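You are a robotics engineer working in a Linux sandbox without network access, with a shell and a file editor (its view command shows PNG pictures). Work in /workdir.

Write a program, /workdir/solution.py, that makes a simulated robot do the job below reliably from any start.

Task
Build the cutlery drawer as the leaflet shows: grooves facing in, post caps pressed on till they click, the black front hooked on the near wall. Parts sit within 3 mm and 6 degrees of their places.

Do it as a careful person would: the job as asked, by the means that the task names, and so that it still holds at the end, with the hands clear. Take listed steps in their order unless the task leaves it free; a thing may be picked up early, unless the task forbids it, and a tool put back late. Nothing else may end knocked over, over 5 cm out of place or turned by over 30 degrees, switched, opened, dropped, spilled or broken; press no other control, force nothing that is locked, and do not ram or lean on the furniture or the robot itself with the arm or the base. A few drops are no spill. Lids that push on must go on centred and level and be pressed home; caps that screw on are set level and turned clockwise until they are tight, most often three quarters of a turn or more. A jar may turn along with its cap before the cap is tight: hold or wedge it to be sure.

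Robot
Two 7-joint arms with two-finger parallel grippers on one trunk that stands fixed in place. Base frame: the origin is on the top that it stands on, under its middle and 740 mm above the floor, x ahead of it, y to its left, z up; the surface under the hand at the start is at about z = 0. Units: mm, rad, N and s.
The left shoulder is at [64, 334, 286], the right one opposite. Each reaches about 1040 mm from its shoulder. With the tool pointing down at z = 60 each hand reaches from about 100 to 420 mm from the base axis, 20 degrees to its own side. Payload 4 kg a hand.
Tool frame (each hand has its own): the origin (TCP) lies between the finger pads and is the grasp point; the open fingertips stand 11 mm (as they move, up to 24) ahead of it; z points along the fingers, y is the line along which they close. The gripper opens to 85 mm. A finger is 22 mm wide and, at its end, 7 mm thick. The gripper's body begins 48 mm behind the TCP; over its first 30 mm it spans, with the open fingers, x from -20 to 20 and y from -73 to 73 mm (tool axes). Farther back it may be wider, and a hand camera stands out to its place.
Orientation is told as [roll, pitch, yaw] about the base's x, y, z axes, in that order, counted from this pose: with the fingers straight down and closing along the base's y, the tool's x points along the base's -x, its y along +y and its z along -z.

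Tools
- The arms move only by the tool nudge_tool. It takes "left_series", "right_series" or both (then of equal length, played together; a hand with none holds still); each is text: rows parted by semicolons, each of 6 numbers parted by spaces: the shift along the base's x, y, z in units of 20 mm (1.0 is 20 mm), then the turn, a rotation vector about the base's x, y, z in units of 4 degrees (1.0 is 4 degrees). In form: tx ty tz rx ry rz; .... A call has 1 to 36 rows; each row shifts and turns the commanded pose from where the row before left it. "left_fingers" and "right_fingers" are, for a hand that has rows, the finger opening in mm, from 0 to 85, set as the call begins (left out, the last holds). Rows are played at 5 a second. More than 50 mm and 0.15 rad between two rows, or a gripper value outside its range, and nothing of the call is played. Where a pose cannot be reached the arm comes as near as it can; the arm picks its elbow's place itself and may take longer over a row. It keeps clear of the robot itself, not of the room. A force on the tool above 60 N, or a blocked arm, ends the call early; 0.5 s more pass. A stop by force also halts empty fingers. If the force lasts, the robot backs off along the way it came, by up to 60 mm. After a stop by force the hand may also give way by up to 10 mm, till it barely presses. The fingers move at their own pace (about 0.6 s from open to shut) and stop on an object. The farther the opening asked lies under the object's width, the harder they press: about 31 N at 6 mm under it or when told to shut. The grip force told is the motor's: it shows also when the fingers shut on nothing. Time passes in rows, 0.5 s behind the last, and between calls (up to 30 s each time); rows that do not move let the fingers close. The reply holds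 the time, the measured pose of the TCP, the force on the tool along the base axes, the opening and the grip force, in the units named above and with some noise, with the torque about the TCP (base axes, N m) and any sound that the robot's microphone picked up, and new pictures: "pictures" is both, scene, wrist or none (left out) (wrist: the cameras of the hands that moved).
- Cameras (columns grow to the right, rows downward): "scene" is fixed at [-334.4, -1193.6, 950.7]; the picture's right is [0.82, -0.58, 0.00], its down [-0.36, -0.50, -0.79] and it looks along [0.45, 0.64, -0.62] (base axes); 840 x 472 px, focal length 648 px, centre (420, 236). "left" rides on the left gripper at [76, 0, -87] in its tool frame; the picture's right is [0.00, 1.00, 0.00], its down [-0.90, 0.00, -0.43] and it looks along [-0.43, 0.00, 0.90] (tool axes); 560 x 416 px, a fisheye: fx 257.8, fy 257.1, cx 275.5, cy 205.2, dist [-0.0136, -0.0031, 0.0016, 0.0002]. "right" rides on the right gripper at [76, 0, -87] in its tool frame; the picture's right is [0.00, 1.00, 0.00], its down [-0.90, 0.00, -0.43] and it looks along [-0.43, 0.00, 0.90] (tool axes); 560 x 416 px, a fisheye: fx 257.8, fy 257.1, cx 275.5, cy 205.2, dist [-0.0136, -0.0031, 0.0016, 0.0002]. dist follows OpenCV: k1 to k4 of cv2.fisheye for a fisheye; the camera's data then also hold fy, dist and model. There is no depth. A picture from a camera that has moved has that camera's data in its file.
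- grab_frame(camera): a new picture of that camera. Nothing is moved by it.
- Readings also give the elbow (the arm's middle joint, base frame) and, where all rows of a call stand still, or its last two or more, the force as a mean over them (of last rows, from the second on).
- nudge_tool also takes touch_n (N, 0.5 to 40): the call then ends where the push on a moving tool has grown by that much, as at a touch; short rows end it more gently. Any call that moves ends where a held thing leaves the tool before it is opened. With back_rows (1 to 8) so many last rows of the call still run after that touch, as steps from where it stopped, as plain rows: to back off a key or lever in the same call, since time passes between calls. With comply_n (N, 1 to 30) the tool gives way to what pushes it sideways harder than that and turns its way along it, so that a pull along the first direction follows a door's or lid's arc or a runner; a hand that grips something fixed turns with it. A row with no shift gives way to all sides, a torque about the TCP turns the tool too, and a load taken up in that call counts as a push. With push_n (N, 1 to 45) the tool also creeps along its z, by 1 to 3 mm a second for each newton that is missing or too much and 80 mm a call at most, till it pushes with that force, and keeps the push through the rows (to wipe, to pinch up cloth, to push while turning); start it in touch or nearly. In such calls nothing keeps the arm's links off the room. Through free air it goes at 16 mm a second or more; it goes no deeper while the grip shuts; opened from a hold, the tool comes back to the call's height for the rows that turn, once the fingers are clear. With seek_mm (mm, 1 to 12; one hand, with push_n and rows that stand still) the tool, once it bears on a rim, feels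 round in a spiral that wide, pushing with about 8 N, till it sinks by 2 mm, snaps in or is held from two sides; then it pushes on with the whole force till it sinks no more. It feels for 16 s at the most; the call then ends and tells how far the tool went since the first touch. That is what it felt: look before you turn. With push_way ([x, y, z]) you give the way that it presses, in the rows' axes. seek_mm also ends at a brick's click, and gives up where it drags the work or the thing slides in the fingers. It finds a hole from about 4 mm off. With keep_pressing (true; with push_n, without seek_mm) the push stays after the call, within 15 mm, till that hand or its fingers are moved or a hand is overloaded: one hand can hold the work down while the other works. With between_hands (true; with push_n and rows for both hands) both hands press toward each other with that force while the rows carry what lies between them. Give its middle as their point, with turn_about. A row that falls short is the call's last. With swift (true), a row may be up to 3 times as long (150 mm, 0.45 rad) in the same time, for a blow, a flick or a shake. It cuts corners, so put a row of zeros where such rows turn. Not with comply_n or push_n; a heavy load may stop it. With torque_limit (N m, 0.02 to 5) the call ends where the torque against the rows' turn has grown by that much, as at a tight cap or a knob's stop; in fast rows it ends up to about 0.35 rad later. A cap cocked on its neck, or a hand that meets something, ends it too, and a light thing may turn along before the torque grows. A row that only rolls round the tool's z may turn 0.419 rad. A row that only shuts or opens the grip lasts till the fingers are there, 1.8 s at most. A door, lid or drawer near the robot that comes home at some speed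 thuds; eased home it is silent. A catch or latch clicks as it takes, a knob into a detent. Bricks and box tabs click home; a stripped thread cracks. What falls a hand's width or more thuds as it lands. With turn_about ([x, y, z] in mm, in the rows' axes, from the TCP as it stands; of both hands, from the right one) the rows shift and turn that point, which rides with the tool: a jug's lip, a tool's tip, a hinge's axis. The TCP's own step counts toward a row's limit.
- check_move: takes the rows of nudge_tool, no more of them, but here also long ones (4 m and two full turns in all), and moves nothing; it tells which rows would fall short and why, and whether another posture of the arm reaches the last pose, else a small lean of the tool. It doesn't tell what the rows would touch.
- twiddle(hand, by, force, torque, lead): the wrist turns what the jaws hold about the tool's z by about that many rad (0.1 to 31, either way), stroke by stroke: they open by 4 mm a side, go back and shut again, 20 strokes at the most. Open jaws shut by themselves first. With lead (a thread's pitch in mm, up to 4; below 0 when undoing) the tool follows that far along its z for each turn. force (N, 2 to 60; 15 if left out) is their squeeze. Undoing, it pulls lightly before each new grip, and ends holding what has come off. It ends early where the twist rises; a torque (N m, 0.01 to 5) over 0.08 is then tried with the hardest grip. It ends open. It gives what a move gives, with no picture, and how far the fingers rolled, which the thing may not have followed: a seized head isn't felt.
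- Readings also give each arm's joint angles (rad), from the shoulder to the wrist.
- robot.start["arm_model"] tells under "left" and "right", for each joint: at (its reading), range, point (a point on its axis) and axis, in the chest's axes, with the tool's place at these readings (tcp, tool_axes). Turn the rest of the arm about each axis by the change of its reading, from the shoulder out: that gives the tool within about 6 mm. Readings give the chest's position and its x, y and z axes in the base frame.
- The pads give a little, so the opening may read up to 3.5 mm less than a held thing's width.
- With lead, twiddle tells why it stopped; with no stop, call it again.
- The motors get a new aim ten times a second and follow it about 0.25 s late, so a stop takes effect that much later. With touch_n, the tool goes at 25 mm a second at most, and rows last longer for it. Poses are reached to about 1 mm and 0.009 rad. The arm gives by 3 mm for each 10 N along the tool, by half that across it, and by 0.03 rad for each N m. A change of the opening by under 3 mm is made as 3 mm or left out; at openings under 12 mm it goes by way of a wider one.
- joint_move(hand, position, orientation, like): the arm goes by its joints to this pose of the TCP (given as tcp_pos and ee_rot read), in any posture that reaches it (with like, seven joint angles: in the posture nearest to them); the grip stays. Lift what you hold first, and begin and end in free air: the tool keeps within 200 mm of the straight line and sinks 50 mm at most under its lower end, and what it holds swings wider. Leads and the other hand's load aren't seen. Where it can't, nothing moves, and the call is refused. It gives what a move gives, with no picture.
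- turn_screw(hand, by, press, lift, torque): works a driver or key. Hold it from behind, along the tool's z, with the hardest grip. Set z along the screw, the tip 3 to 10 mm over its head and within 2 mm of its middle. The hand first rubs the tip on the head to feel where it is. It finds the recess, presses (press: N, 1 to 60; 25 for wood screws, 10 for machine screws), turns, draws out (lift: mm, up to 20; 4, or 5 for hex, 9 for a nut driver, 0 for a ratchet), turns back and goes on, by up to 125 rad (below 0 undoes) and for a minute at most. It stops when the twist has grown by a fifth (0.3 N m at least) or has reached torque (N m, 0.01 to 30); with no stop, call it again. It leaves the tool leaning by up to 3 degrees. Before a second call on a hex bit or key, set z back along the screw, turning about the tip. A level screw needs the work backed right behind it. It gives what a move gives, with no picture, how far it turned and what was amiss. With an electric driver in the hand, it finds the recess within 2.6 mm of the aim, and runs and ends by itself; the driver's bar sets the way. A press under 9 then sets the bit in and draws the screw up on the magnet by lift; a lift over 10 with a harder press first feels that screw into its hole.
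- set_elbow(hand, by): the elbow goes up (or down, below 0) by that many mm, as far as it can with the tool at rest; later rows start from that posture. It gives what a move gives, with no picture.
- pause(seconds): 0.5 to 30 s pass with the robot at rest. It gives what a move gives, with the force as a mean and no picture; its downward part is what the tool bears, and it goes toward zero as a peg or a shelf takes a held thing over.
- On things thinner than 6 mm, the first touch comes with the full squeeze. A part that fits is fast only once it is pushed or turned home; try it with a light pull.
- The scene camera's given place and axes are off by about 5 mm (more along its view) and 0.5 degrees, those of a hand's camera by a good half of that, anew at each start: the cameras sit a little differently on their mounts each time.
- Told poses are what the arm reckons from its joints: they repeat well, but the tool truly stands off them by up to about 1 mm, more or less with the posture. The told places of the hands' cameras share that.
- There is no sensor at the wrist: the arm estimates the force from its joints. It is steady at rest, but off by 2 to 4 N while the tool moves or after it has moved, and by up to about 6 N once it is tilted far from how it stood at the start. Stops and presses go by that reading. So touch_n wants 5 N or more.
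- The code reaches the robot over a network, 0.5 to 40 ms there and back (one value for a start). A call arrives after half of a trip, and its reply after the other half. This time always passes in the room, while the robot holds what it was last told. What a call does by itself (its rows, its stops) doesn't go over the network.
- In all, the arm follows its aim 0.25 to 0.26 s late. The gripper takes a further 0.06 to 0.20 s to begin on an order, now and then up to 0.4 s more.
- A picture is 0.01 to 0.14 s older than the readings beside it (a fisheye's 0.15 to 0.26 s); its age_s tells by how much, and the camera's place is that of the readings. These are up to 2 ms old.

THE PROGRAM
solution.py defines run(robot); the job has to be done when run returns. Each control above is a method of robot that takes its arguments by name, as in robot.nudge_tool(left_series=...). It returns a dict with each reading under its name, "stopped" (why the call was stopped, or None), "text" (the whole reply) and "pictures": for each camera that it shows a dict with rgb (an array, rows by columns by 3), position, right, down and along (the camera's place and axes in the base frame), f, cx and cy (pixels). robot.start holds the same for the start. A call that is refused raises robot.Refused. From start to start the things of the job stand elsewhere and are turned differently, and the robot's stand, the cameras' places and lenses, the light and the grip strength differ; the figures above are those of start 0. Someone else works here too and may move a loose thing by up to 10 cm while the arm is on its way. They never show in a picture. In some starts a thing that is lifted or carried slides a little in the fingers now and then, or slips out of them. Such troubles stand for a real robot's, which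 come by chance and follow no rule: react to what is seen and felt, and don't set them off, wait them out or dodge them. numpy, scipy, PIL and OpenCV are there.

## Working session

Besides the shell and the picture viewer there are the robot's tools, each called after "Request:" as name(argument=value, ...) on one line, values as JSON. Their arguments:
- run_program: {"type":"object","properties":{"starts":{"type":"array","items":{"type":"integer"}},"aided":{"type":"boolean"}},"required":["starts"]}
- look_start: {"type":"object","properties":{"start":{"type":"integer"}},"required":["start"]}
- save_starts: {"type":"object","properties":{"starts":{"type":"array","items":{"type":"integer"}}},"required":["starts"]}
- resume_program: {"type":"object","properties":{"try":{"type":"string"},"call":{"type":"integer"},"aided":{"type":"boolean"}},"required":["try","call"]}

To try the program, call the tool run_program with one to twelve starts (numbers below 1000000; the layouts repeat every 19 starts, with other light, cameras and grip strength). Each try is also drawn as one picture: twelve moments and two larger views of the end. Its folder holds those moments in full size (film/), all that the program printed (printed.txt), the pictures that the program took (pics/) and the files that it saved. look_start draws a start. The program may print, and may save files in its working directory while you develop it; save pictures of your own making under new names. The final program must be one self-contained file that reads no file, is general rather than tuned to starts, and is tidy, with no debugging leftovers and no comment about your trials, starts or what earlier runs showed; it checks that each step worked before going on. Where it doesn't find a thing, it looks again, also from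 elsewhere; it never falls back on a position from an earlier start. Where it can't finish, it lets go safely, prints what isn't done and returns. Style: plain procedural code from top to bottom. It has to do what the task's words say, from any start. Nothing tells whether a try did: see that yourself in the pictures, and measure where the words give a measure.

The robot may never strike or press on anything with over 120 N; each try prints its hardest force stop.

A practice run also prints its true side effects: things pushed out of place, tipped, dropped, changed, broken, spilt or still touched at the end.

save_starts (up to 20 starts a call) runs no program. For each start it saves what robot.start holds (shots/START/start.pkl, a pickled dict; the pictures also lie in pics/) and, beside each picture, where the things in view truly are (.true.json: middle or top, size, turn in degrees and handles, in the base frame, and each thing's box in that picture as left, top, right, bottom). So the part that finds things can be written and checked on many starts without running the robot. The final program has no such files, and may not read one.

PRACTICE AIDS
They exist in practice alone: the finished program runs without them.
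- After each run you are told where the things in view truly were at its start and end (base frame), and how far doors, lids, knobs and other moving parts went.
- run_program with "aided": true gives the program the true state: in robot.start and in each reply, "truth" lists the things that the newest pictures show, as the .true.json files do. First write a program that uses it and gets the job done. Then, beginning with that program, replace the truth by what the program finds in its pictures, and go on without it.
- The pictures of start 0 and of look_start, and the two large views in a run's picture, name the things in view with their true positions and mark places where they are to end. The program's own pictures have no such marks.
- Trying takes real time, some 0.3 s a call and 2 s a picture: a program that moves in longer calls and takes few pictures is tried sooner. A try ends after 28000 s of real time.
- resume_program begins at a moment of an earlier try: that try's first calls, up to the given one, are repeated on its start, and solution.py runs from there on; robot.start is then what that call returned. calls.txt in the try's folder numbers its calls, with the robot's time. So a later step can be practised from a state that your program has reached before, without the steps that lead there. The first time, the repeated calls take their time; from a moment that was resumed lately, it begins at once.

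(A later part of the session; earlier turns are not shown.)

Request:
run_program(starts=[103,104,105,106,107,108,109,110,111,112,113,114], aided=true)

```text
start 103: the program ran to its end; ended at 1180 s after 590 calls; force stops 0; side effects: none; picture: runs/023_start103/film.png
truly, at the start (base frame, mm): long drawer wall middle [290.0, 45.0, 34.0], turned -90.0 degrees; short drawer wall middle [260.0, -480.0, 34.0], turned 180.0 degrees; drawer bin middle [413.0, -540.0, 28.0], turned -84.0 degrees; long drawer wall middle [345.0, 45.0, 34.0], turned -90.0 degrees; short drawer wall middle [260.0, -524.0, 34.0], turned 180.0 degrees; drawer bin middle [254.0, -754.0, 28.0], turned -67.0 degrees; long divider middle [400.0, 45.0, 25.0], turned -90.0 degrees; cross divider middle [260.0, -568.0, 25.0], turned 0.0 degrees; cross divider middle [260.0, -612.0, 25.0], turned 0.0 degrees; cross divider middle [260.0, -656.0, 25.0], turned 0.0 degrees; hook-on drawer front middle [212.0, 45.0, 44.0], turned -90.0 degrees; post cap middle [142.0, -183.0, 8.0], turned -72.0 degrees; post cap middle [208.0, -260.0, 8.0], turned -95.0 degrees; post cap middle [127.0, -231.0, 8.0], turned -22.0 degrees; post cap middle [138.0, -389.0, 8.0], turned 156.0 degrees; carton leaflet middle [576.0, -515.0, 133.0], turned 90.0 degrees
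truly, at the end (base frame, mm): long drawer wall middle [430.0, -281.0, 42.0], turned -90.0 degrees; short drawer wall middle [339.0, -411.0, 42.0], turned -180.0 degrees; drawer bin middle [384.0, -312.0, 40.0], turned -90.0 degrees; long drawer wall middle [249.0, -281.0, 42.0], turned 90.0 degrees; short drawer wall middle [340.0, -151.0, 42.0], turned 0.0 degrees; drawer bin middle [296.0, -249.0, 40.0], turned -90.0 degrees; long divider middle [339.0, -281.0, 33.0], turned -90.0 degrees; cross divider middle [339.0, -345.0, 33.0], turned 0.0 degrees; cross divider middle [340.0, -281.0, 33.0], turned 0.0 degrees; cross divider middle [340.0, -217.0, 33.0], turned 0.0 degrees; hook-on drawer front middle [226.0, -281.0, 48.0], turned -90.0 degrees; post cap middle [430.0, -151.0, 80.0], turned -44.0 degrees; post cap middle [250.0, -151.0, 80.0], turned -99.0 degrees; post cap middle [430.0, -411.0, 80.0], turned 33.0 degrees; post cap middle [250.0, -411.0, 80.0], turned -174.0 degrees; pump head middle [350.0, 425.0, 13.0], turned 0.0 degrees
The drawer is built.

start 104: the program ran to its end; ended at 1171 s after 582 calls; force stops 0; side effects: none; picture: runs/023_start104/film.png
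truly, at the start (base frame, mm): long drawer wall middle [340.0, 495.0, 34.0], turned -90.0 degrees; short drawer wall middle [310.0, -30.0, 34.0], turned 180.0 degrees; drawer bin middle [448.0, -88.0, 28.0], turned 1.0 degrees; long drawer wall middle [395.0, 495.0, 34.0], turned -90.0 degrees; short drawer wall middle [310.0, -74.0, 34.0], turned 180.0 degrees; drawer bin middle [460.0, -310.0, 28.0], turned 167.0 degrees; long divider middle [450.0, 495.0, 25.0], turned -90.0 degrees; cross divider middle [310.0, -118.0, 25.0], turned 0.0 degrees; cross divider middle [310.0, -162.0, 25.0], turned 0.0 degrees; cross divider middle [310.0, -206.0, 25.0], turned 0.0 degrees; hook-on drawer front middle [262.0, 495.0, 44.0], turned -90.0 degrees; post cap middle [161.0, 169.0, 8.0], turned -54.0 degrees; post cap middle [235.0, 280.0, 8.0], turned -95.0 degrees; post cap middle [245.0, 85.0, 8.0], turned -60.0 degrees; post cap middle [183.0, 56.0, 8.0], turned 136.0 degrees; drawer bottom middle [390.0, 170.0, 40.0], turned -90.0 degrees
truly, at the end (base frame, mm): long drawer wall middle [299.0, 169.0, 42.0], turned 90.0 degrees; short drawer wall middle [389.0, 39.0, 42.0], turned 180.0 degrees; drawer bin middle [345.0, 201.0, 40.0], turned 90.0 degrees; long drawer wall middle [480.0, 168.0, 42.0], turned -90.0 degrees; short drawer wall middle [390.0, 299.0, 42.0], turned 0.0 degrees; drawer bin middle [434.0, 137.0, 40.0], turned -90.0 degrees; long divider middle [390.0, 168.0, 33.0], turned -90.0 degrees; cross divider middle [390.0, 169.0, 33.0], turned 0.0 degrees; cross divider middle [390.0, 232.0, 33.0], turned 0.0 degrees; cross divider middle [389.0, 105.0, 33.0], turned 0.0 degrees; hook-on drawer front middle [276.0, 170.0, 48.0], turned -90.0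 degrees; post cap middle [300.0, 300.0, 80.0], turned -142.0 degrees; post cap middle [299.0, 40.0, 80.0], turned -95.0 degrees; post cap middle [480.0, 299.0, 80.0], turned -30.0 degrees; side sprayer middle [473.0, 800.0, 73.0], turned -90.0 degrees; trim bell middle [250.0, 825.0, 17.0], turned -90.0 degrees
The drawer is built.

start 105: the program ran to its end; ended at 1158 s after 588 calls; force stops 0; side effects: none; picture: runs/023_start105/film.png
truly, at the start (base frame, mm): long drawer wall middle [340.0, 495.0, 34.0], turned -90.0 degrees; short drawer wall middle [310.0, -30.0, 34.0], turned 180.0 degrees; drawer bin middle [375.0, -308.0, 28.0], turned -91.0 degrees; long drawer wall middle [395.0, 495.0, 34.0], turned -90.0 degrees; short drawer wall middle [310.0, -74.0, 34.0], turned 180.0 degrees; drawer bin middle [462.0, -172.0, 28.0], turned -52.0 degrees; long divider middle [450.0, 495.0, 25.0], turned -90.0 degrees; cross divider middle [310.0, -118.0, 25.0], turned 0.0 degrees; cross divider middle [310.0, -162.0, 25.0], turned 0.0 degrees; cross divider middle [310.0, -206.0, 25.0], turned 0.0 degrees; hook-on drawer front middle [262.0, 495.0, 44.0], turned -90.0 degrees; post cap middle [137.0, 142.0, 8.0], turned -5.0 degrees; post cap middle [236.0, 276.0, 8.0], turned -84.0 degrees; post cap middle [185.0, 169.0, 8.0], turned -104.0 degrees; post cap middle [247.0, 190.0, 8.0], turned -104.0 degrees; side sprayer middle [473.0, 800.0, 73.0], turned -90.0 degrees
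truly, at the end (base frame, mm): long drawer wall middle [299.0, 170.0, 42.0], turned 90.0 degrees; short drawer wall middle [389.0, 40.0, 42.0], turned 180.0 degrees; drawer bin middle [433.0, 138.0, 40.0], turned -90.0 degrees; long drawer wall middle [480.0, 169.0, 42.0], turned -90.0 degrees; short drawer wall middle [390.0, 301.0, 42.0], turned 0.0 degrees; drawer bin middle [345.0, 202.0, 40.0], turned -90.0 degrees; long divider middle [389.0, 170.0, 33.0], turned -90.0 degrees; cross divider middle [389.0, 170.0, 33.0], turned 0.0 degrees; cross divider middle [389.0, 106.0, 33.0], turned 0.0 degrees; cross divider middle [389.0, 234.0, 33.0], turned 0.0 degrees; hook-on drawer front middle [275.0, 170.0, 48.0], turned -90.0 degrees; post cap middle [479.0, 300.0, 80.0], turned -29.0 degrees; post cap middle [299.0, 40.0, 80.0], turned -114.0 degrees; post cap middle [299.0, 300.0, 80.0], turned -135.0 degrees; post cap middle [479.0, 40.0, 80.0], turned -134.0 degrees; side sprayer middle [473.0, 800.0, 73.0], turned -90.0 degrees
The drawer is built.

start 106: the program ran to its end; ended at 1181 s after 586 calls; force stops 0; side effects: none; picture: runs/023_start106/film.png
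truly, at the start (base frame, mm): long drawer wall middle [340.0, 495.0, 34.0], turned -90.0 degrees; short drawer wall middle [310.0, -30.0, 34.0], turned 180.0 degrees; drawer bin middle [472.0, -185.0, 28.0], turned 9.0 degrees; long drawer wall middle [395.0, 495.0, 34.0], turned -90.0 degrees; short drawer wall middle [310.0, -74.0, 34.0], turned 180.0 degrees; drawer bin middle [387.0, -320.0, 28.0], turned -179.0 degrees; long divider middle [450.0, 495.0, 25.0], turned -90.0 degrees; cross divider middle [310.0, -118.0, 25.0], turned 0.0 degrees; cross divider middle [310.0, -162.0, 25.0], turned 0.0 degrees; cross divider middle [310.0, -206.0, 25.0], turned 0.0 degrees; hook-on drawer front middle [262.0, 495.0, 44.0], turned -90.0 degrees; post cap middle [178.0, 145.0, 8.0], turned -99.0 degrees; post cap middle [242.0, 233.0, 8.0], turned -143.0 degrees; post cap middle [251.0, 129.0, 8.0], turned -76.0 degrees; post cap middle [214.0, 63.0, 8.0], turned -129.0 degrees; side sprayer middle [473.0, 800.0, 73.0], turned -90.0 degrees
truly, at the end (base frame, mm): long drawer wall middle [299.0, 170.0, 42.0], turned 90.0 degrees; short drawer wall middle [390.0, 40.0, 42.0], turned -180.0 degrees; drawer bin middle [434.0, 138.0, 40.0], turned 90.0 degrees; long drawer wall middle [480.0, 169.0, 42.0], turned -90.0 degrees; short drawer wall middle [390.0, 300.0, 42.0], turned 0.0 degrees; drawer bin middle [346.0, 202.0, 40.0], turned -90.0 degrees; long divider middle [390.0, 170.0, 33.0], turned -90.0 degrees; cross divider middle [390.0, 106.0, 33.0], turned 0.0 degrees; cross divider middle [390.0, 234.0, 33.0], turned 0.0 degrees; cross divider middle [390.0, 169.0, 33.0], turned 0.0 degrees; hook-on drawer front middle [275.0, 170.0, 47.0], turned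 -90.0 degrees; post cap middle [300.0, 300.0, 80.0], turned -125.0 degrees; post cap middle [300.0, 40.0, 80.0], turned 131.0 degrees; post cap middle [480.0, 40.0, 80.0], turned -107.0 degrees; post cap middle [480.0, 300.0, 80.0], turned -116.0 degrees; side sprayer middle [473.0, 800.0, 73.0], turned -90.0 degrees
The drawer is built.

start 107: the program ran to its end; ended at 1636 s after 778 calls; force stops 0; side effects: none; picture: runs/023_start107/film.png
truly, at the start (base frame, mm): long drawer wall middle [340.0, 495.0, 34.0], turned -90.0 degrees; short drawer wall middle [310.0, -30.0, 34.0], turned 180.0 degrees; drawer bin middle [464.0, -142.0, 28.0], turned -84.0 degrees; long drawer wall middle [394.0, 460.0, 34.0], turned -90.0 degrees; short drawer wall middle [310.0, -74.0, 34.0], turned 180.0 degrees; drawer bin middle [448.0, -282.0, 28.0], turned -180.0 degrees; long divider middle [450.0, 495.0, 25.0], turned -90.0 degrees; cross divider middle [310.0, -118.0, 25.0], turned 0.0 degrees; cross divider middle [310.0, -162.0, 25.0], turned 0.0 degrees; cross divider middle [310.0, -206.0, 25.0], turned 0.0 degrees; hook-on drawer front middle [262.0, 495.0, 44.0], turned -90.0 degrees; post cap middle [161.0, 238.0, 8.0], turned -84.0 degrees; post cap middle [239.0, 241.0, 8.0], turned 156.0 degrees; post cap middle [189.0, 178.0, 8.0], turned -96.0 degrees; post cap middle [213.0, 37.0, 8.0], turned -101.0 degrees; side sprayer middle [473.0, 800.0, 73.0], turned -90.0 degrees
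truly, at the end (base frame, mm): long drawer wall middle [300.0, 169.0, 42.0], turned 90.0 degrees; short drawer wall middle [389.0, 40.0, 42.0], turned -180.0 degrees; drawer bin middle [345.0, 201.0, 40.0], turned -90.0 degrees; long drawer wall middle [481.0, 169.0, 42.0], turned -90.0 degrees; short drawer wall middle [390.0, 300.0, 42.0], turned 0.0 degrees; drawer bin middle [434.0, 138.0, 40.0], turned -90.0 degrees; long divider middle [389.0, 169.0, 33.0], turned -90.0 degrees; cross divider middle [390.0, 169.0, 33.0], turned 0.0 degrees; cross divider middle [390.0, 106.0, 33.0], turned 0.0 degrees; cross divider middle [389.0, 233.0, 33.0], turned 0.0 degrees; hook-on drawer front middle [262.0, 495.0, 44.0], turned -90.0 degrees; post cap middle [161.0, 238.0, 8.0], turned -84.0 degrees; post cap middle [480.0, 40.0, 80.0], turned 123.0 degrees; post cap middle [198.0, 176.0, 8.0], turned -94.0 degrees; post cap middle [480.0, 300.0, 80.0], turned -42.0 degrees; side sprayer middle [473.0, 800.0, 73.0], turned -90.0 degrees
Not done: the post cap does not go into its place
Not built in: post cap, post cap, post cap, front

start 108: the program ran to its end; ended at 76 s after 47 calls; force stops 0; side effects: none; picture: runs/023_start108/film.png
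truly, at the start (base frame, mm): long drawer wall middle [340.0, 495.0, 34.0], turned -90.0 degrees; short drawer wall middle [310.0, -30.0, 34.0], turned 180.0 degrees; drawer bin middle [462.0, -76.0, 28.0], turned 19.0 degrees; long drawer wall middle [395.0, 495.0, 34.0], turned -90.0 degrees; short drawer wall middle [310.0, -74.0, 34.0], turned 180.0 degrees; drawer bin middle [346.0, -304.0, 28.0], turned 165.0 degrees; long divider middle [450.0, 495.0, 25.0], turned -90.0 degrees; cross divider middle [310.0, -118.0, 25.0], turned 0.0 degrees; cross divider middle [310.0, -162.0, 25.0], turned 0.0 degrees; cross divider middle [310.0, -206.0, 25.0], turned 0.0 degrees; hook-on drawer front middle [262.0, 495.0, 44.0], turned -90.0 degrees; post cap middle [192.0, 260.0, 8.0], turned -90.0 degrees; post cap middle [171.0, 165.0, 8.0], turned -93.0 degrees; post cap middle [242.0, 152.0, 8.0], turned -122.0 degrees; post cap middle [260.0, 219.0, 8.0], turned -4.0 degrees; drawer bottom middle [390.0, 170.0, 40.0], turned -90.0 degrees
truly, at the end (base frame, mm): long drawer wall middle [340.0, 495.0, 34.0], turned -90.0 degrees; short drawer wall middle [310.0, -30.0, 34.0], turned 180.0 degrees; drawer bin middle [462.0, -76.0, 28.0], turned 19.0 degrees; long drawer wall middle [395.0, 495.0, 34.0], turned -90.0 degrees; short drawer wall middle [310.0, -74.0, 34.0], turned 180.0 degrees; drawer bin middle [346.0, -304.0, 28.0], turned 165.0 degrees; long divider middle [450.0, 495.0, 25.0], turned -90.0 degrees; cross divider middle [310.0, -118.0, 25.0], turned 0.0 degrees; cross divider middle [310.0, -162.0, 25.0], turned 0.0 degrees; cross divider middle [310.0, -206.0, 25.0], turned 0.0 degrees; hook-on drawer front middle [262.0, 495.0, 44.0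], turned -90.0 degrees; post cap middle [192.0, 260.0, 8.0], turned -90.0 degrees; post cap middle [171.0, 165.0, 8.0], turned -93.0 degrees; post cap middle [242.0, 152.0, 8.0], turned -122.0 degrees; post cap middle [260.0, 219.0, 8.0], turned -4.0 degrees; side sprayer middle [473.0, 800.0, 73.0], turned -90.0 degrees
Not done: the left hand did not get there (it fell short)
Not done: the left hand did not get there (it fell short)
Not done: the left hand did not get there (it fell short)
Not built in: long wall, long wall, short wall, short wall, long divider, cross divider, cross divider, cross divider, bin, bin, post cap, post cap, post cap, post cap, front

start 109: the program ran to its end; ended at 1136 s after 572 calls; force stops 0; side effects: none; picture: runs/023_start109/film.png
truly, at the start (base frame, mm): long drawer wall middle [340.0, 495.0, 34.0], turned -90.0 degrees; short drawer wall middle [310.0, -30.0, 34.0], turned 180.0 degrees; drawer bin middle [464.0, -33.0, 28.0], turned 12.0 degrees; long drawer wall middle [395.0, 495.0, 34.0], turned -90.0 degrees; short drawer wall middle [310.0, -74.0, 34.0], turned 180.0 degrees; drawer bin middle [465.0, -249.0, 28.0], turned 111.0 degrees; long divider middle [450.0, 495.0, 25.0], turned -90.0 degrees; cross divider middle [310.0, -118.0, 25.0], turned 0.0 degrees; cross divider middle [310.0, -162.0, 25.0], turned 0.0 degrees; cross divider middle [310.0, -206.0, 25.0], turned 0.0 degrees; hook-on drawer front middle [262.0, 495.0, 44.0], turned -90.0 degrees; post cap middle [249.0, 251.0, 8.0], turned 123.0 degrees; post cap middle [189.0, 267.0, 8.0], turned -90.0 degrees; post cap middle [220.0, 162.0, 8.0], turned 25.0 degrees; post cap middle [230.0, 90.0, 8.0], turned -97.0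 degrees; drawer bottom middle [390.0, 170.0, 40.0], turned -90.0 degrees
truly, at the end (base frame, mm): long drawer wall middle [299.0, 170.0, 42.0], turned 90.0 degrees; short drawer wall middle [389.0, 40.0, 42.0], turned 180.0 degrees; drawer bin middle [346.0, 202.0, 40.0], turned 90.0 degrees; long drawer wall middle [480.0, 170.0, 42.0], turned -90.0 degrees; short drawer wall middle [390.0, 301.0, 42.0], turned 0.0 degrees; drawer bin middle [434.0, 140.0, 40.0], turned 90.0 degrees; long divider middle [390.0, 170.0, 33.0], turned -90.0 degrees; cross divider middle [390.0, 171.0, 33.0], turned 0.0 degrees; cross divider middle [390.0, 234.0, 33.0], turned 0.0 degrees; cross divider middle [389.0, 106.0, 33.0], turned 0.0 degrees; hook-on drawer front middle [276.0, 170.0, 48.0], turned -90.0 degrees; post cap middle [300.0, 40.0, 80.0], turned -57.0 degrees; post cap middle [300.0, 300.0, 80.0], turned -120.0 degrees; post cap middle [480.0, 40.0, 80.0], turned -9.0 degrees; post cap middle [480.0, 300.0, 80.0], turned -37.0 degrees; side sprayer middle [473.0, 800.0, 73.0], turned -90.0 degrees
The drawer is built.

start 110: the program ran to its end; ended at 1813 s after 826 calls; force stops 0; side effects: none; picture: runs/023_start110/film.png
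truly, at the start (base frame, mm): long drawer wall middle [289.0, 77.0, 34.0], turned -89.0 degrees; short drawer wall middle [260.0, -480.0, 34.0], turned 180.0 degrees; drawer bin middle [399.0, -510.0, 28.0], turned 11.0 degrees; long drawer wall middle [345.0, 45.0, 34.0], turned -90.0 degrees; short drawer wall middle [260.0, -524.0, 34.0], turned 180.0 degrees; drawer bin middle [256.0, -790.0, 28.0], turned 1.0 degrees; long divider middle [400.0, 45.0, 25.0], turned -90.0 degrees; cross divider middle [260.0, -568.0, 25.0], turned 0.0 degrees; cross divider middle [260.0, -612.0, 25.0], turned 0.0 degrees; cross divider middle [260.0, -656.0, 25.0], turned 0.0 degrees; hook-on drawer front middle [212.0, 45.0, 44.0], turned -90.0 degrees; post cap middle [125.0, -190.0, 8.0], turned 103.0 degrees; post cap middle [199.0, -155.0, 8.0], turned 52.0 degrees; post cap middle [189.0, -210.0, 8.0], turned -100.0 degrees; post cap middle [167.0, -315.0, 8.0], turned -95.0 degrees; drawer leaflet middle [573.0, 3.0, 133.0], turned -95.0 degrees
truly, at the end (base frame, mm): long drawer wall middle [431.0, -281.0, 42.0], turned -90.0 degrees; short drawer wall middle [340.0, -411.0, 42.0], turned 180.0 degrees; drawer bin middle [297.0, -248.0, 40.0], turned 90.0 degrees; long drawer wall middle [250.0, -280.0, 42.0], turned 90.0 degrees; short drawer wall middle [341.0, -150.0, 42.0], turned 0.0 degrees; drawer bin middle [385.0, -313.0, 40.0], turned 90.0 degrees; long divider middle [340.0, -281.0, 33.0], turned -90.0 degrees; cross divider middle [340.0, -345.0, 33.0], turned 0.0 degrees; cross divider middle [340.0, -216.0, 33.0], turned 0.0 degrees; cross divider middle [340.0, -280.0, 33.0], turned 0.0 degrees; hook-on drawer front middle [211.0, 49.0, 44.0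], turned -90.0 degrees; post cap middle [121.0, -192.0, 8.0], turned 92.0 degrees; post cap middle [430.0, -411.0, 80.0], turned 0.0 degrees; post cap middle [250.0, -151.0, 80.0], turned -105.0 degrees; post cap middle [430.0, -151.0, 80.0], turned -33.0 degrees; light leaflet middle [576.0, 565.0, 133.0], turned 90.0 degrees
Not done: the post cap does not go into its place
Not built in: post cap, post cap, front

start 111: the program ran to its end; ended at 1622 s after 725 calls; force stops 0; side effects: none; picture: runs/023_start111/film.png
truly, at the start (base frame, mm): long drawer wall middle [340.0, 495.0, 34.0], turned -90.0 degrees; short drawer wall middle [310.0, -30.0, 34.0], turned 180.0 degrees; drawer bin middle [465.0, -97.0, 28.0], turned 104.0 degrees; long drawer wall middle [505.0, 517.0, 30.0], turned -89.0 degrees; short drawer wall middle [310.0, -74.0, 34.0], turned 180.0 degrees; drawer bin middle [448.0, -201.0, 28.0], turned 11.0 degrees; long divider middle [450.0, 495.0, 25.0], turned -90.0 degrees; cross divider middle [310.0, -118.0, 25.0], turned 0.0 degrees; cross divider middle [310.0, -162.0, 25.0], turned 0.0 degrees; cross divider middle [310.0, -206.0, 25.0], turned 0.0 degrees; hook-on drawer front middle [262.0, 495.0, 44.0], turned -90.0 degrees; post cap middle [172.0, 246.0, 8.0], turned 3.0 degrees; post cap middle [167.0, 183.0, 8.0], turned -116.0 degrees; post cap middle [198.0, 130.0, 8.0], turned -112.0 degrees; post cap middle [257.0, 29.0, 8.0], turned 84.0 degrees; drawer leaflet middle [647.0, 396.0, 133.0], turned -89.0 degrees
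truly, at the end (base frame, mm): long drawer wall middle [301.0, 190.0, 46.0], turned 96.0 degrees; short drawer wall middle [404.0, 71.0, 43.0], turned -174.0 degrees; drawer bin middle [345.0, 226.0, 45.0], turned 96.0 degrees; long drawer wall middle [480.0, 209.0, 46.0], turned -84.0 degrees; short drawer wall middle [377.0, 330.0, 49.0], turned 6.0 degrees; drawer bin middle [439.0, 171.0, 43.0], turned 96.0 degrees; long divider middle [391.0, 200.0, 37.0], turned -84.0 degrees; cross divider middle [384.0, 263.0, 38.0], turned 6.0 degrees; cross divider middle [390.0, 199.0, 37.0], turned 6.0 degrees; cross divider middle [397.0, 136.0, 35.0], turned 6.0 degrees; hook-on drawer front middle [152.0, 40.0, 40.0], turned -90.0 degrees; post cap middle [172.0, 246.0, 8.0], turned 3.0 degrees; post cap middle [287.0, 319.0, 88.0], turned 157.0 degrees; post cap middle [494.0, 80.0, 80.0], turned -135.0 degrees; post cap middle [257.0, 29.0, 8.0], turned 84.0 degrees; side sprayer middle [473.0, 800.0, 73.0], turned -90.0 degrees
Not done: no hand can stand the fallen post cap up
Not built in: post cap, post cap, post cap, front

start 112: the program ran to its end; ended at 1595 s after 818 calls; force stops 0; side effects: none; picture: runs/023_start112/film.png
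truly, at the start (base frame, mm): long drawer wall middle [340.0, 495.0, 34.0], turned -90.0 degrees; short drawer wall middle [310.0, -30.0, 34.0], turned 180.0 degrees; drawer bin middle [122.0, 74.0, 28.0], turned -18.0 degrees; long drawer wall middle [395.0, 495.0, 34.0], turned -90.0 degrees; short drawer wall middle [310.0, -74.0, 34.0], turned 180.0 degrees; drawer bin middle [452.0, -292.0, 28.0], turned -74.0 degrees; long divider middle [450.0, 495.0, 25.0], turned -90.0 degrees; cross divider middle [310.0, -118.0, 25.0], turned 0.0 degrees; cross divider middle [310.0, -162.0, 25.0], turned 0.0 degrees; cross divider middle [310.0, -206.0, 25.0], turned 0.0 degrees; hook-on drawer front middle [262.0, 495.0, 44.0], turned -90.0 degrees; post cap middle [223.0, 282.0, 8.0], turned 40.0 degrees; post cap middle [215.0, 230.0, 8.0], turned -7.0 degrees; post cap middle [256.0, 138.0, 8.0], turned -107.0 degrees; post cap middle [216.0, 84.0, 8.0], turned -68.0 degrees; drawer leaflet middle [632.0, 463.0, 133.0], turned -89.0 degrees
truly, at the end (base frame, mm): long drawer wall middle [480.0, 169.0, 42.0], turned -90.0 degrees; short drawer wall middle [389.0, 39.0, 42.0], turned 180.0 degrees; drawer bin middle [347.0, 201.0, 40.0], turned 90.0 degrees; long drawer wall middle [299.0, 170.0, 42.0], turned 90.0 degrees; short drawer wall middle [391.0, 300.0, 42.0], turned 0.0 degrees; drawer bin middle [435.0, 137.0, 40.0], turned -90.0 degrees; long divider middle [390.0, 169.0, 33.0], turned -90.0 degrees; cross divider middle [390.0, 234.0, 33.0], turned 0.0 degrees; cross divider middle [389.0, 105.0, 33.0], turned 0.0 degrees; cross divider middle [390.0, 170.0, 33.0], turned 0.0 degrees; hook-on drawer front middle [275.0, 170.0, 47.0], turned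 -90.0 degrees; post cap middle [299.0, 40.0, 80.0], turned 31.0 degrees; post cap middle [479.0, 39.0, 80.0], turned -41.0 degrees; post cap middle [300.0, 300.0, 80.0], turned 71.0 degrees; post cap middle [480.0, 299.0, 80.0], turned -8.0 degrees; side sprayer middle [473.0, 800.0, 73.0], turned -90.0 degrees
The drawer is built.

start 113: the program ran to its end; ended at 1953 s after 893 calls; force stops 0; side effects: none; picture: runs/023_start113/film.png
truly, at the start (base frame, mm): long drawer wall middle [290.0, 45.0, 34.0], turned -90.0 degrees; short drawer wall middle [260.0, -480.0, 34.0], turned 180.0 degrees; drawer bin middle [414.0, -518.0, 28.0], turned 13.0 degrees; long drawer wall middle [345.0, 45.0, 34.0], turned -90.0 degrees; short drawer wall middle [260.0, -524.0, 34.0], turned 180.0 degrees; drawer bin middle [408.0, -734.0, 28.0], turned -149.0 degrees; long divider middle [400.0, 45.0, 25.0], turned -90.0 degrees; cross divider middle [260.0, -568.0, 25.0], turned 0.0 degrees; cross divider middle [260.0, -612.0, 25.0], turned 0.0 degrees; cross divider middle [260.0, -656.0, 25.0], turned 0.0 degrees; hook-on drawer front middle [212.0, 45.0, 44.0], turned -90.0 degrees; post cap middle [154.0, -163.0, 8.0], turned -162.0 degrees; post cap middle [202.0, -158.0, 8.0], turned -86.0 degrees; post cap middle [162.0, -265.0, 8.0], turned 36.0 degrees; post cap middle [150.0, -328.0, 8.0], turned -76.0 degrees; drawer leaflet middle [584.0, -20.0, 133.0], turned -90.0 degrees
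truly, at the end (base frame, mm): long drawer wall middle [430.0, -282.0, 42.0], turned -90.0 degrees; short drawer wall middle [340.0, -411.0, 42.0], turned 180.0 degrees; drawer bin middle [294.0, -251.0, 40.0], turned 90.0 degrees; long drawer wall middle [249.0, -282.0, 42.0], turned -90.0 degrees; short drawer wall middle [339.0, -151.0, 42.0], turned 0.0 degrees; drawer bin middle [384.0, -314.0, 40.0], turned -90.0 degrees; long divider middle [339.0, -282.0, 33.0], turned 90.0 degrees; cross divider middle [340.0, -282.0, 33.0], turned 0.0 degrees; cross divider middle [340.0, -345.0, 33.0], turned 0.0 degrees; cross divider middle [339.0, -218.0, 33.0], turned 0.0 degrees; hook-on drawer front middle [149.0, -738.0, 40.0], turned -30.0 degrees; post cap middle [249.0, -156.0, 95.0], turned -151.0 degrees; post cap middle [429.0, -411.0, 80.0], turned -136.0 degrees; post cap middle [250.0, -150.0, 80.0], turned 35.0 degrees; post cap middle [430.0, -151.0, 80.0], turned -16.0 degrees; gooseneck spout middle [425.0, 489.0, 95.0], turned 0.0 degrees
Not done: no hand can stand the fallen post cap up
Not built in: post cap, post cap, front

start 114: the program ran to its end; ended at 1083 s after 543 calls; force stops 0; side effects: none; picture: runs/023_start114/film.png
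truly, at the start (base frame, mm): long drawer wall middle [290.0, 45.0, 34.0], turned -90.0 degrees; short drawer wall middle [260.0, -480.0, 34.0], turned 180.0 degrees; drawer bin middle [404.0, -544.0, 28.0], turned 1.0 degrees; long drawer wall middle [345.0, 45.0, 34.0], turned -90.0 degrees; short drawer wall middle [260.0, -524.0, 34.0], turned 180.0 degrees; drawer bin middle [316.0, -754.0, 28.0], turned -170.0 degrees; long divider middle [400.0, 45.0, 25.0], turned -90.0 degrees; cross divider middle [260.0, -568.0, 25.0], turned 0.0 degrees; cross divider middle [260.0, -612.0, 25.0], turned 0.0 degrees; cross divider middle [260.0, -656.0, 25.0], turned 0.0 degrees; hook-on drawer front middle [212.0, 45.0, 44.0], turned -90.0 degrees; post cap middle [183.0, -135.0, 8.0], turned -37.0 degrees; post cap middle [167.0, -263.0, 8.0], turned -142.0 degrees; post cap middle [129.0, -199.0, 8.0], turned -96.0 degrees; post cap middle [155.0, -422.0, 8.0], turned -99.0 degrees; drawer leaflet middle [602.0, -77.0, 133.0], turned -91.0 degrees
truly, at the end (base frame, mm): long drawer wall middle [431.0, -282.0, 42.0], turned -90.0 degrees; short drawer wall middle [341.0, -150.0, 42.0], turned 0.0 degrees; drawer bin middle [296.0, -250.0, 40.0], turned 90.0 degrees; long drawer wall middle [250.0, -281.0, 42.0], turned 90.0 degrees; short drawer wall middle [341.0, -411.0, 42.0], turned -180.0 degrees; drawer bin middle [384.0, -314.0, 40.0], turned -90.0 degrees; long divider middle [340.0, -281.0, 33.0], turned -90.0 degrees; cross divider middle [340.0, -217.0, 33.0], turned -1.0 degrees; cross divider middle [340.0, -281.0, 33.0], turned 0.0 degrees; cross divider middle [341.0, -345.0, 33.0], turned 0.0 degrees; hook-on drawer front middle [227.0,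 -281.0, 48.0], turned -90.0 degrees; post cap middle [431.0, -411.0, 80.0], turned -127.0 degrees; post cap middle [431.0, -151.0, 80.0], turned -82.0 degrees; post cap middle [251.0, -151.0, 80.0], turned -163.0 degrees; post cap middle [251.0, -411.0, 80.0], turned -68.0 degrees; gooseneck spout middle [425.0, 489.0, 95.0], turned 0.0 degrees
The drawer is built.
```

```bash
cd /workdir; python dev/ev2.py 023_start | cut -c1-420
```

```text
--- 023_start103
10 pc t671: !LEFT 4 1.49 
   v70 L pc[430 -149 80] (9 -1 80) s0.88 
   v74 L pc[429 -150 81] (3 -2 87) s0.92 
   v78 L pc[414 6 9] (6 3 -83) s0.4 
   v82 L pc[414 6 9] (-2 4 -85) s0.3 
   v86 L pc[330 -139 37] (-84 0 6) s0.53 
   v90 L pc[340 -143 12] (-3 4 -85) s0.45 T d[-90 7 -69] t0 z73-88 R:pc r24 sd1 
   v94 L pc[420 -540 7] (1 3 87) s1.21 T d[0 0 -1] t0 z0-15
--- 023_start104
11 pc t713: !LEFT 1 1.35 
   v73 L pc[362 -174 19] (-68 -0 -22) s0.37 
   v77 L pc[359 -220 8] (-67 19 13) s0.17 
   v81 L pc[480 39 81] (3 -2 87) s0.94 
   v85 L pc[480 40 80] (0 -4 86) s0.91 
   v89 L pc[479 210 41] (-4 13 76) s0.42 
   v93 L pc[454 233 28] (18 -30 54) s0.45 T d[-25 194 -53] t0 z73-88 R:pc l24 sd1 
   v97 L pc[423 -156 8] (-0 7 83) s1.2 T d[-1 -1 0] t0 z0-15
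--- 023_start105
6 cd t423: <<cd is not in the fingers>> 
   v53 L cd[312 -118 25] (-0 -0 90) s1.09 T d[0 0 0] t0 z4-46
7 cd t553: <<cd has slid in the fingers>> sd4
10 pc t781: !LEFT 4 1.55 
   v83 L pc[481 299 82] (-0 -1 89) s0.91 
   v87 L pc[481 299 82] (-3 2 86) s0.98 T d[1 0 1] t0 z73-88 R:pc l24 sd0 
   v91 L pc[380 625 7] (7 -2 82) s1.12 T d[0 1 0] t0 z0-15
--- 023_start106
10 pc t664: <<pc is not in the fingers>> 
   v69 L pc[160 65 8] (6 4 83) s1.15 T d[-1 0 0] t0 z0-15
11 pc t795: !LEFT 5 0.95 
   v82 L pc[358 -219 6] (5 -17 73) s0.12 
   v86 L pc[359 -218 6] (-14 7 74) s0.02 
   v90 L pc[479 41 80] (3 -7 83) s0.9 
   v94 L pc[479 42 82] (-1 -2 88) s0.98 T d[0 2 1] t0 z73-88 R:pc l24 sd2 
   v98 L pc[423 -156 6] (1 6 84) s1.19 T d[0 0 -1] t0 z0-15
--- 023_start107
9 b t598: <<b is not in the fingers>> 
   v66 L b[373 -347 27] (-0 -1 89) s1.31 T d[0 -1 0] t0 z0-56
11 pc t760: !LEFT 5 6.43 
   v82 L pc[480 40 82] (-30 -52 -21) s0.56 
   v86 L pc[479 40 81] (-1 -3 87) s0.85 
   v90 L pc[361 -223 17] (31 -58 7) s0.24 
   v94 L pc[359 -221 11] (3 -58 -32) s0.26 
   v98 L pc[289 79 23] (1 -82 -8) s0.63 
   v102 L pc[295 88 10] (-89 -0 1) s0.31 T d[-184 48 -71] t0 z73-88 <<pc is not found where it was lost>> <<pc does not go into its place>> sd-0 <<pc does not go into its place>> sd0 <<pc does not go into its place>> sd-0 <<pc does not go into its place>> sd0 <<pc does not go into its place>> 
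   v127 L pc[195 178 7] (6 7 81) s1.02 T d[0 0 -1] t0 z0-15 <<pc does not go into its place>> sd-0 <<pc does not go into its place>> sd-0 <<pc does not go into its place>> sd-2 <<pc does not go into its place>> sd-2 <<pc does not go into its place>> sd-0
--- 023_start108
--- 023_start109
11 pc t714: !LEFT 5 6.02 
   v73 L pc[360 -219 6] (18 12 -68) s0.08 
   v77 L pc[360 -222 9] (-1 -88 1) s0.4 
   v81 L pc[280 62 15] (-39 -51 -6) s0.66 
   v85 L pc[280 57 14] (-39 -43 22) s0.54 
   v89 L pc[479 41 81] (-23 -62 -17) s0.59 
   v93 L pc[479 41 80] (2 -4 86) s0.89 T d[-1 0 0] t0 z73-88 R:pc l24 sd1 
   v97 L pc[423 -154 7] (2 7 83) s1.1 T d[0 1 -1] t0 z0-15
--- 023_start110
11 pc t731: <<pc does not go into its place>> sd-3
12 pc t821: !LEFT 6 8.32 
   v78 L pc[239 -56 65] (49 -25 -30) s0.61 
   v82 L pc[236 -53 62] (-86 0 -4) s0.68 
   v86 L pc[125 -189 7] (6 -6 82) s0.61 
   v90 L pc[125 -189 7] (-4 -1 86) s0.69 
   v94 L pc[248 83 8] (-11 -20 -67) s0.21 
   v98 L pc[247 85 10] (-79 6 9) s0.17 T d[-3 236 -71] t0 z73-88 <<pc is not found where it was lost>> <<pc does not go into its place>> sd-0 <<pc does not go into its place>> sd0 <<pc does not go into its place>> sd-0 <<pc does not go into its place>> sd0 <<pc does not go into its place>> sd0 <<pc does not go into its place>> sd-0 <<pc does not go into its place>> sd0 <<pc does not go into its place>> sd-0 <<pc does
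   v134 L pc[120 -191 6] (4 -4 84) s1.09 T d[0 0 -2] t0 z0-15 <<pc does not go into its place>> sd1
--- 023_start111
11 pc t693: !LEFT 5 0.89 
   v73 L pc[319 315 24] (74 -16 2) s0.68 
   v77 L pc[299 300 81] (-0 -4 86) s0.94 
   v81 L pc[427 302 9] (-84 0 -6) s0.22 
   v85 L pc[448 306 12] (5 -1 -85) s0.46 
   v89 L pc[289 86 13] (1 3 87) s0.46 
   v93 L pc[294 91 7] (-89 0 -1) s0.07 T d[-5 -210 -74] t0 z73-88 R:pc l24 <<the fallen pc is stuck>> sd27 
   v97 L pc[288 316 87] (-3 -1 87) s1.07 T d[0 0 0] t1 z80-96 R:pc l24 <<pc is not in the fingers>> 
   v105 L pc[287 319 88] (1 -4 86) s1.09 T d[0 0 0] t1 z80-96 R:pc l24 <<the fingers met something on their way to the fallen pc>> 
   v109 L pc[287 319 87] (-4 -1 86) s1.08 T d[0 0 0] t1 z80-96 R:pc l24 <<the fingers met something on their way to the fallen pc>> 
   v113 L pc[287 319 88] (0 3 87) s1.12 T d[0 0 0] t1 z80-96 R:pc l24 <<the fingers met something on their way to the fallen pc>> 
   v117 L pc[287 319 88] (-2 5 85) s1.13 T d[0 0 0] t1 z80-96 R:pc r24 <<the fingers met something on their way to the fallen pc>> 
   v121 L pc[287 319 87] (1 -4 86) s1.06 T d[0 0 0] t1 z80-96 R:pc r24 <<the fingers met something on their way to the fallen pc>> 
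   v125 L pc[287 319 88] (-1 -6 84) s1.05 T d[0 0 0] t1 z80-96 R:pc r24 <<the fingers met something on their way to the fallen pc>> 
   v129 L pc[287 319 88] (-6 -2 84) s1.14 T d[0 0 0] t1 z80-96 R:f l16 sd-0 
   v133 L f[155 40 39] (-0 1 89) s1.12 T d[3 0 -1] t0 z0-80 
   v137 L pc[287 319 87] (-3 0 87) s1.09 T d[0 0 0] t1 z80-96 R:pc l24 <<the fingers met something on their way to the fallen pc>> 
   v141 L pc[287 318 87] (1 -6 84) s1.09 T d[0 0 0] t1 z80-96 R:pc l24 <<the fingers met something on their way to the fallen pc>> 
   v145 L pc[287 318 87] (3 -5 84) s1.08 T d[0 0 0] t1 z80-96 <<no hand can stand the fallen pc up>>
--- 023_start112
0 lw t88: <<lw is not in the fingers>> 
   v26 L lw[481 192 50] (4 0 86) s0.94 
   v30 L lw[481 185 49] (-3 -0 87) s0.92 
   v34 L lw[479 128 46] (-4 0 86) s0.91 
   v38 L lw[481 175 48] (4 0 86) s1.03 T d[1 6 0] t3 z12-85 R:lw l10 sd-1 
   v42 L lw[397 501 34] (-0 0 90) s1.13 T d[1 0 0] t0 z4-64
6 cd t652: <<cd does not go into its place>> sd0 <<cd does not go into its place>> sd5 <<cd has slid in the fingers>> sd-0
9 b t1020: <<b is not in the fingers>> 
   v107 L b[422 -211 27] (0 -0 90) s1.29 T d[-1 0 0] t0 z0-56
12 pc t1233: !LEFT 6 8.8 
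   v126 L pc[471 529 21] (29 61 -3) s0.48 
   v130 L pc[466 533 11] (-80 0 -10) s0.13 
   v134 L pc[300 299 80] (-0 -4 86) s0.9 
   v138 L pc[300 298 81] (1 -2 88) s0.93 
   v142 L pc[346 535 8] (-5 -7 81) s-0.01 
   v146 L pc[313 533 8] (-7 -5 -81) s0.09 T d[13 234 -73] t0 z73-88 R:pc l24 sd3 
   v150 L pc[383 624 7] (5 -8 80) s1.08 T d[1 0 -1] t0 z0-15
--- 023_start113
1 lw t166: <<lw is not in the fingers>> 
   v28 L lw[368 45 20] (-0 90 0) s1.28 T d[1 0 0] t90 z16-26 R:ld l6 sd-0 
   v32 L ld[151 42 20] (-0 -0 90) s1.22 T d[1 0 -1] t0 z0-42 
   v36 L lw[367 45 20] (-0 89 -0) s1.27 T d[1 -1 -1] t90 z16-26 R:lw r60 R:lw l10 sd2 
   v40 L lw[346 42 33] (0 0 90) s1.09 T d[0 -1 0] t180 z4-64
12 pc t1058: !LEFT 2 5.99 
   v98 L pc[291 -146 6] (1 -82 8) s0.38 
   v102 L pc[281 -146 10] (3 8 -82) s0.51 
   v106 L pc[278 -143 21] (42 40 23) s0.38 
   v110 L pc[274 -138 25] (-78 -1 12) s0.52 
   v114 L pc[345 -142 28] (-85 -0 5) s0.47 
   v118 L pc[351 -143 14] (0 4 -86) s0.16 T d[100 6 -67] t0 z73-88 <<pc is not found where it was lost>> <<pc does not go into its place>> sd-2 <<pc does not go into its place>> sd-1 <<pc does not go into its place>> sd0 <<pc does not go into its place>> sd-1 <<pc does not go into its place>> sd-1 <<pc does not go into its place>> 
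   v141 L pc[248 -155 95] (6 -6 82) s1.03 T d[0 0 0] t0 z87-102 R:f r16 sd3 
   v145 L f[149 -735 40] (-0 0 90) s1.1 T d[1 2 0] t0 z0-80 
   v149 L pc[248 -156 94] (4 -6 83) s1.04 T d[0 0 0] t0 z87-102 <<no hand can stand the fallen pc up>> 
   v153 L pc[248 -156 95] (4 -3 85) s1.02 T d[0 0 0] t0 z87-102 <<no hand can stand the fallen pc up>> 
   v157 L pc[248 -156 94] (5 -5 83) s1.06 T d[0 0 0] t0 z87-102 <<no hand can stand the fallen pc up>> 
   v161 L pc[248 -156 94] (6 -4 83) s1.06 T d[0 0 0] t0 z87-102 <<no hand can stand the fallen pc up>>
--- 023_start114
12 pc t784: !LEFT 6 8.72 
   v76 L pc[250 -150 81] (1 1 89) s0.91 
   v80 L pc[249 -149 80] (2 -0 88) s0.99 T d[0 -1 0] t0 z73-88 R:pc l24 sd1 
   v84 L pc[420 173 8] (3 -1 87) s1.1 T d[0 0 1] t0 z0-15
```

```bash
cd /workdir; grep -v "^left\|^right\|view\|^chest" runs/023_start108/log.txt | tail -32 | cut -c1-300
```

```text
   13.9 l 8 to [296.6 417.2 377.6] err [-0.4 -1.  -0.5] [ 0.1  0.1 -0.1] F [-0.6, 2.6, -2.4] M [-0.32, -0.03, 0.21] w 85.2 E 20 J -0.8 -0.1 -0.3 1.8 -0.0 1.5 -0.6  
   16.1 l 8 to [340. 250. 400.] err [-0.5 -0.9 -0.1] [-0.1  0.  -0. ] F [0.1, 2.5, -1.5] M [-0.37, 0.23, 0.09] w 85.2 E 10 J -0.4 -0.1 -0.6 1.6 -0.0 1.6 -0.2  
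   20.2 l 6 to [304.5 481.6 361.8] err [0.3 0.2 0.1] [ 0.1 -0.2  0. ] F [-0.5, 1.4, -1.5] M [-0.15, 0.08, 0.07] w 85.2 E 0 J -0.7 -0.1 -0.2 1.7 -0.0 1.5 -0.1  
   21.8 l 5 to [275. 675. 330.] err [-0.4  0.3 -0.1] [-0.5  0.2  0.3] F [-0.3, 0.8, -1.8] M [-0.12, 0.03, 0.14] w 85.2 E 4 J -1.0 0.2 0.0 1.5 -0.0 1.4 -0.2  
   23.1 r 4 to [ 364.7 -272.4  240. ] err [-0.5  0.   0.6] [-0.   0.1  0. ] F [1.1, -0.1, 0.1] M [-0.07, 0.07, 0.04] w 85.2 E 11 J 0.7 0.1 0.5 2.0 -0.0 1.1 -0.1  
   26.1 r 5 to [ 254.7 -122.4  240. ] err [-0.1 -0.6 -0.5] [-0.1  0.  -0. ] F [-0.3, -1.2, -0.2] M [0.12, -0.05, 0.07] w 85.2 E 4 J 1.0 0.0 0.2 2.1 -0.0 1.0 -0.8  
   29.4 r 7 to [327.4  20.2 226.5] err [-0.3  0.5 -0.2] [-0.3  0.1  0.2] F [-0.5, -0.6, 0.4] M [0.07, -0.05, 0.0] w 85.2 E 1 J 1.0 0.4 0.1 1.6 -0.0 1.1 -0.0  
   31.2 r 6 to [389.7 142.6 215. ] err [ 0.3 -0.2 -0.1] [-0.4  0.  -0. ] F [-0.3, -1.0, -0.3] M [0.09, 0.05, 0.09] w 85.2 E 19 J 0.9 0.7 -0.1 1.1 0.1 1.3 0.6  
   33.8 r 7 to [376.2 156.1 169.2] err [-0.4 -0.4  0.1] [-0.1 -0.1 -0.1] F [1.4, -0.3, 0.2] M [0.06, 0.29, 0.1] w 85.2 E 6 J 1.0 0.8 0.1 1.2 -0.1 1.2 -0.2  
   35.5 r 6 to [364.7 167.6 130. ] err [-0.5  0.4  0.4] [-0.1  0.  -0. ] F [0.8, -0.9, 0.4] M [0.15, 0.11, 0.03] w 85.2 E 35 J 1.2 0.8 0.3 1.2 -0.2 1.1 -0.9  
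   38.2 r 7 to [378.1 181.1 175.8] err [-0.6 -0.4  0.1] [-0.2 -0.2 -0.2] F [0.0, -1.5, -0.6] M [0.13, -0.05, 0.0] w 85.2 E 59 J 1.2 0.8 0.5 1.1 -0.4 1.3 -1.6  
   39.9 r 6 to [389.7 192.6 215. ] err [-0.2 -0.1 -0.3] [-0.2 -0.2  0. ] F [-0.4, -0.5, -0.1] M [0.14, 0.02, 0.02] w 85.2 E 75 J 1.3 0.9 0.6 0.9 -0.5 1.5 -2.3  
# elbow [ 59. -44.  16.]
   45.1 r 8 to [ 348.  -122.9  256.8] err [-0.5 -0.3  0.1] [-0.1 -0.   0.2] F [0.0, 2.1, 1.0] M [-0.26, 0.1, 0.04] w 85.2 E 13 J 0.9 0.2 0.3 1.9 -0.1 1.1 -2.0  
   47.0 r 7 to [ 311.5 -398.9  293.4] err [-0.7  0.  -0.3] [ 0.3 -0.   0. ] F [1.0, 0.3, 0.0] M [0.01, 0.16, 0.08] w 85.2 E 42 J 0.5 -0.1 0.7 2.0 0.1 1.2 -1.2  
   49.1 r 7 to [ 275. -675.  330.] err [ 0.5  0.  -1.2] [-0.1 -0.   0.1] F [-0.1, 0.9, 0.4] M [-0.13, -0.02, 0.02] w 85.2 E 93 J -0.2 0.3 1.1 1.5 -0.3 1.4 0.1  
   51.4 l 8 to [226.3 362.4 282. ] err [-0.5 -0.4 -0.4] [ 0.2 -0.2  0.1] F [0.4, 0.7, -1.9] M [-0.19, 0.25, 0.0] w 85.2 E 66 J -0.7 -0.3 -0.3 2.2 -0.1 1.3 -0.1  
   54.1 l 7 to [183.8  88.8 240. ] err [ 0.1  0.2 -0.2] [ 0.  -0.2  0.1] F [1.0, -0.1, -1.9] M [-0.1, 0.18, -0.05] w 85.2 E 177 J -0.7 -0.4 -1.4 2.1 -0.4 1.2 -0.5  
# elbow [136. 109.  37.]
   59.3 l 7 to [294.1 118.4 226.5] err [-0.7 -0.3 -0.2] [0.2 0.  0.2] F [-0.3, 0.9, -1.8] M [0.0, 0.06, 0.06] w 85.2 E 152 J -1.4 -0.4 -1.7 2.0 -0.4 1.1 -1.0  
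# elbow [ 81. 125.  31.]
   62.8 l 6 to [388.8 143.8 215. ] err [-0.2  0.7  0.2] [ 0.4  0.3 -0.1] F [-1.4, -0.4, -1.3] M [-0.05, -0.17, 0.22] w 85.2 E 124 J -2.0 -0.4 -2.1 1.8 -0.4 1.1 -1.6  
# elbow [ 48. 112.  22.]
   67.7 l 7 to [331.9 409.6 272.5] err [ 1.4 -1.2 -0.3] [ 0.1  0.  -0.1] F [-0.1, 0.9, -1.9] M [-0.19, 0.11, -0.05] w 85.2 E 20 J -2.5 -0.0 -2.1 2.0 -0.0 1.2 -1.0  
   71.0 l 7 to [275. 675. 330.] err [ 14.6 -56.6 -11.4] [ 0.7 -0.5  2. ] F [1.9, -0.2, -2.5] M [0.02, 0.37, 0.01] w 85.2 E 202 J -3.1 -0.5 -1.5 1.6 -0.5 1.5 0.3  
   71.7 l 5 to [274.6 676.5 318.6] err [ 14.5 -57.6  -0.4] [-0.1  0.1  0. ] F [1.1, 1.7, -2.3] M [-0.28, 0.17, 0.13] w 85.2 E 207 J -3.1 -0.5 -1.5 1.6 -0.5 1.5 0.3 {'touch_n': 8} 
# elbow [-184.   76.   59.]
   73.3 l 2 to [275. 675. 330.] err [ 14.5 -55.4 -10.5] [ 0.6 -0.4  2. ] F [-0.6, -0.2, -2.9] M [0.03, -0.22, 0.07] w 85.2 E 198 J -3.1 -0.5 -1.6 1.6 -0.5 1.5 0.3  
   74.0 l 5 to [274.3 677.6 319.5] err [ 15.2 -55.7   0.4] [ 0.7 -0.  -0.5] F [0.3, 0.2, -3.1] M [-0.12, 0.02, 0.04] w 85.2 E 218 J -3.1 -0.6 -1.5 1.6 -0.6 1.5 0.4 {'touch_n': 8} 
# elbow [-194.   76.   66.]
   75.7 l 2 to [275. 675. 330.] err [ 14.  -52.7 -10.1] [ 1.3 -0.4  1.5] F [-0.6, -0.7, -3.1] M [-0.04, -0.03, -0.04] w 85.2 E 195 J -3.1 -0.5 -1.6 1.6 -0.5 1.5 0.3  
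   76.4 l 5 to [273.6 680.3 319.9] err [ 16.5 -56.5   1.2] [ 0.5 -0.2 -0. ] F [0.2, -0.3, -3.0] M [-0.02, -0.04, 0.05] w 85.2 E 195 J -3.1 -0.5 -1.6 1.6 -0.5 1.5 0.3 {'touch_n': 8} 
```

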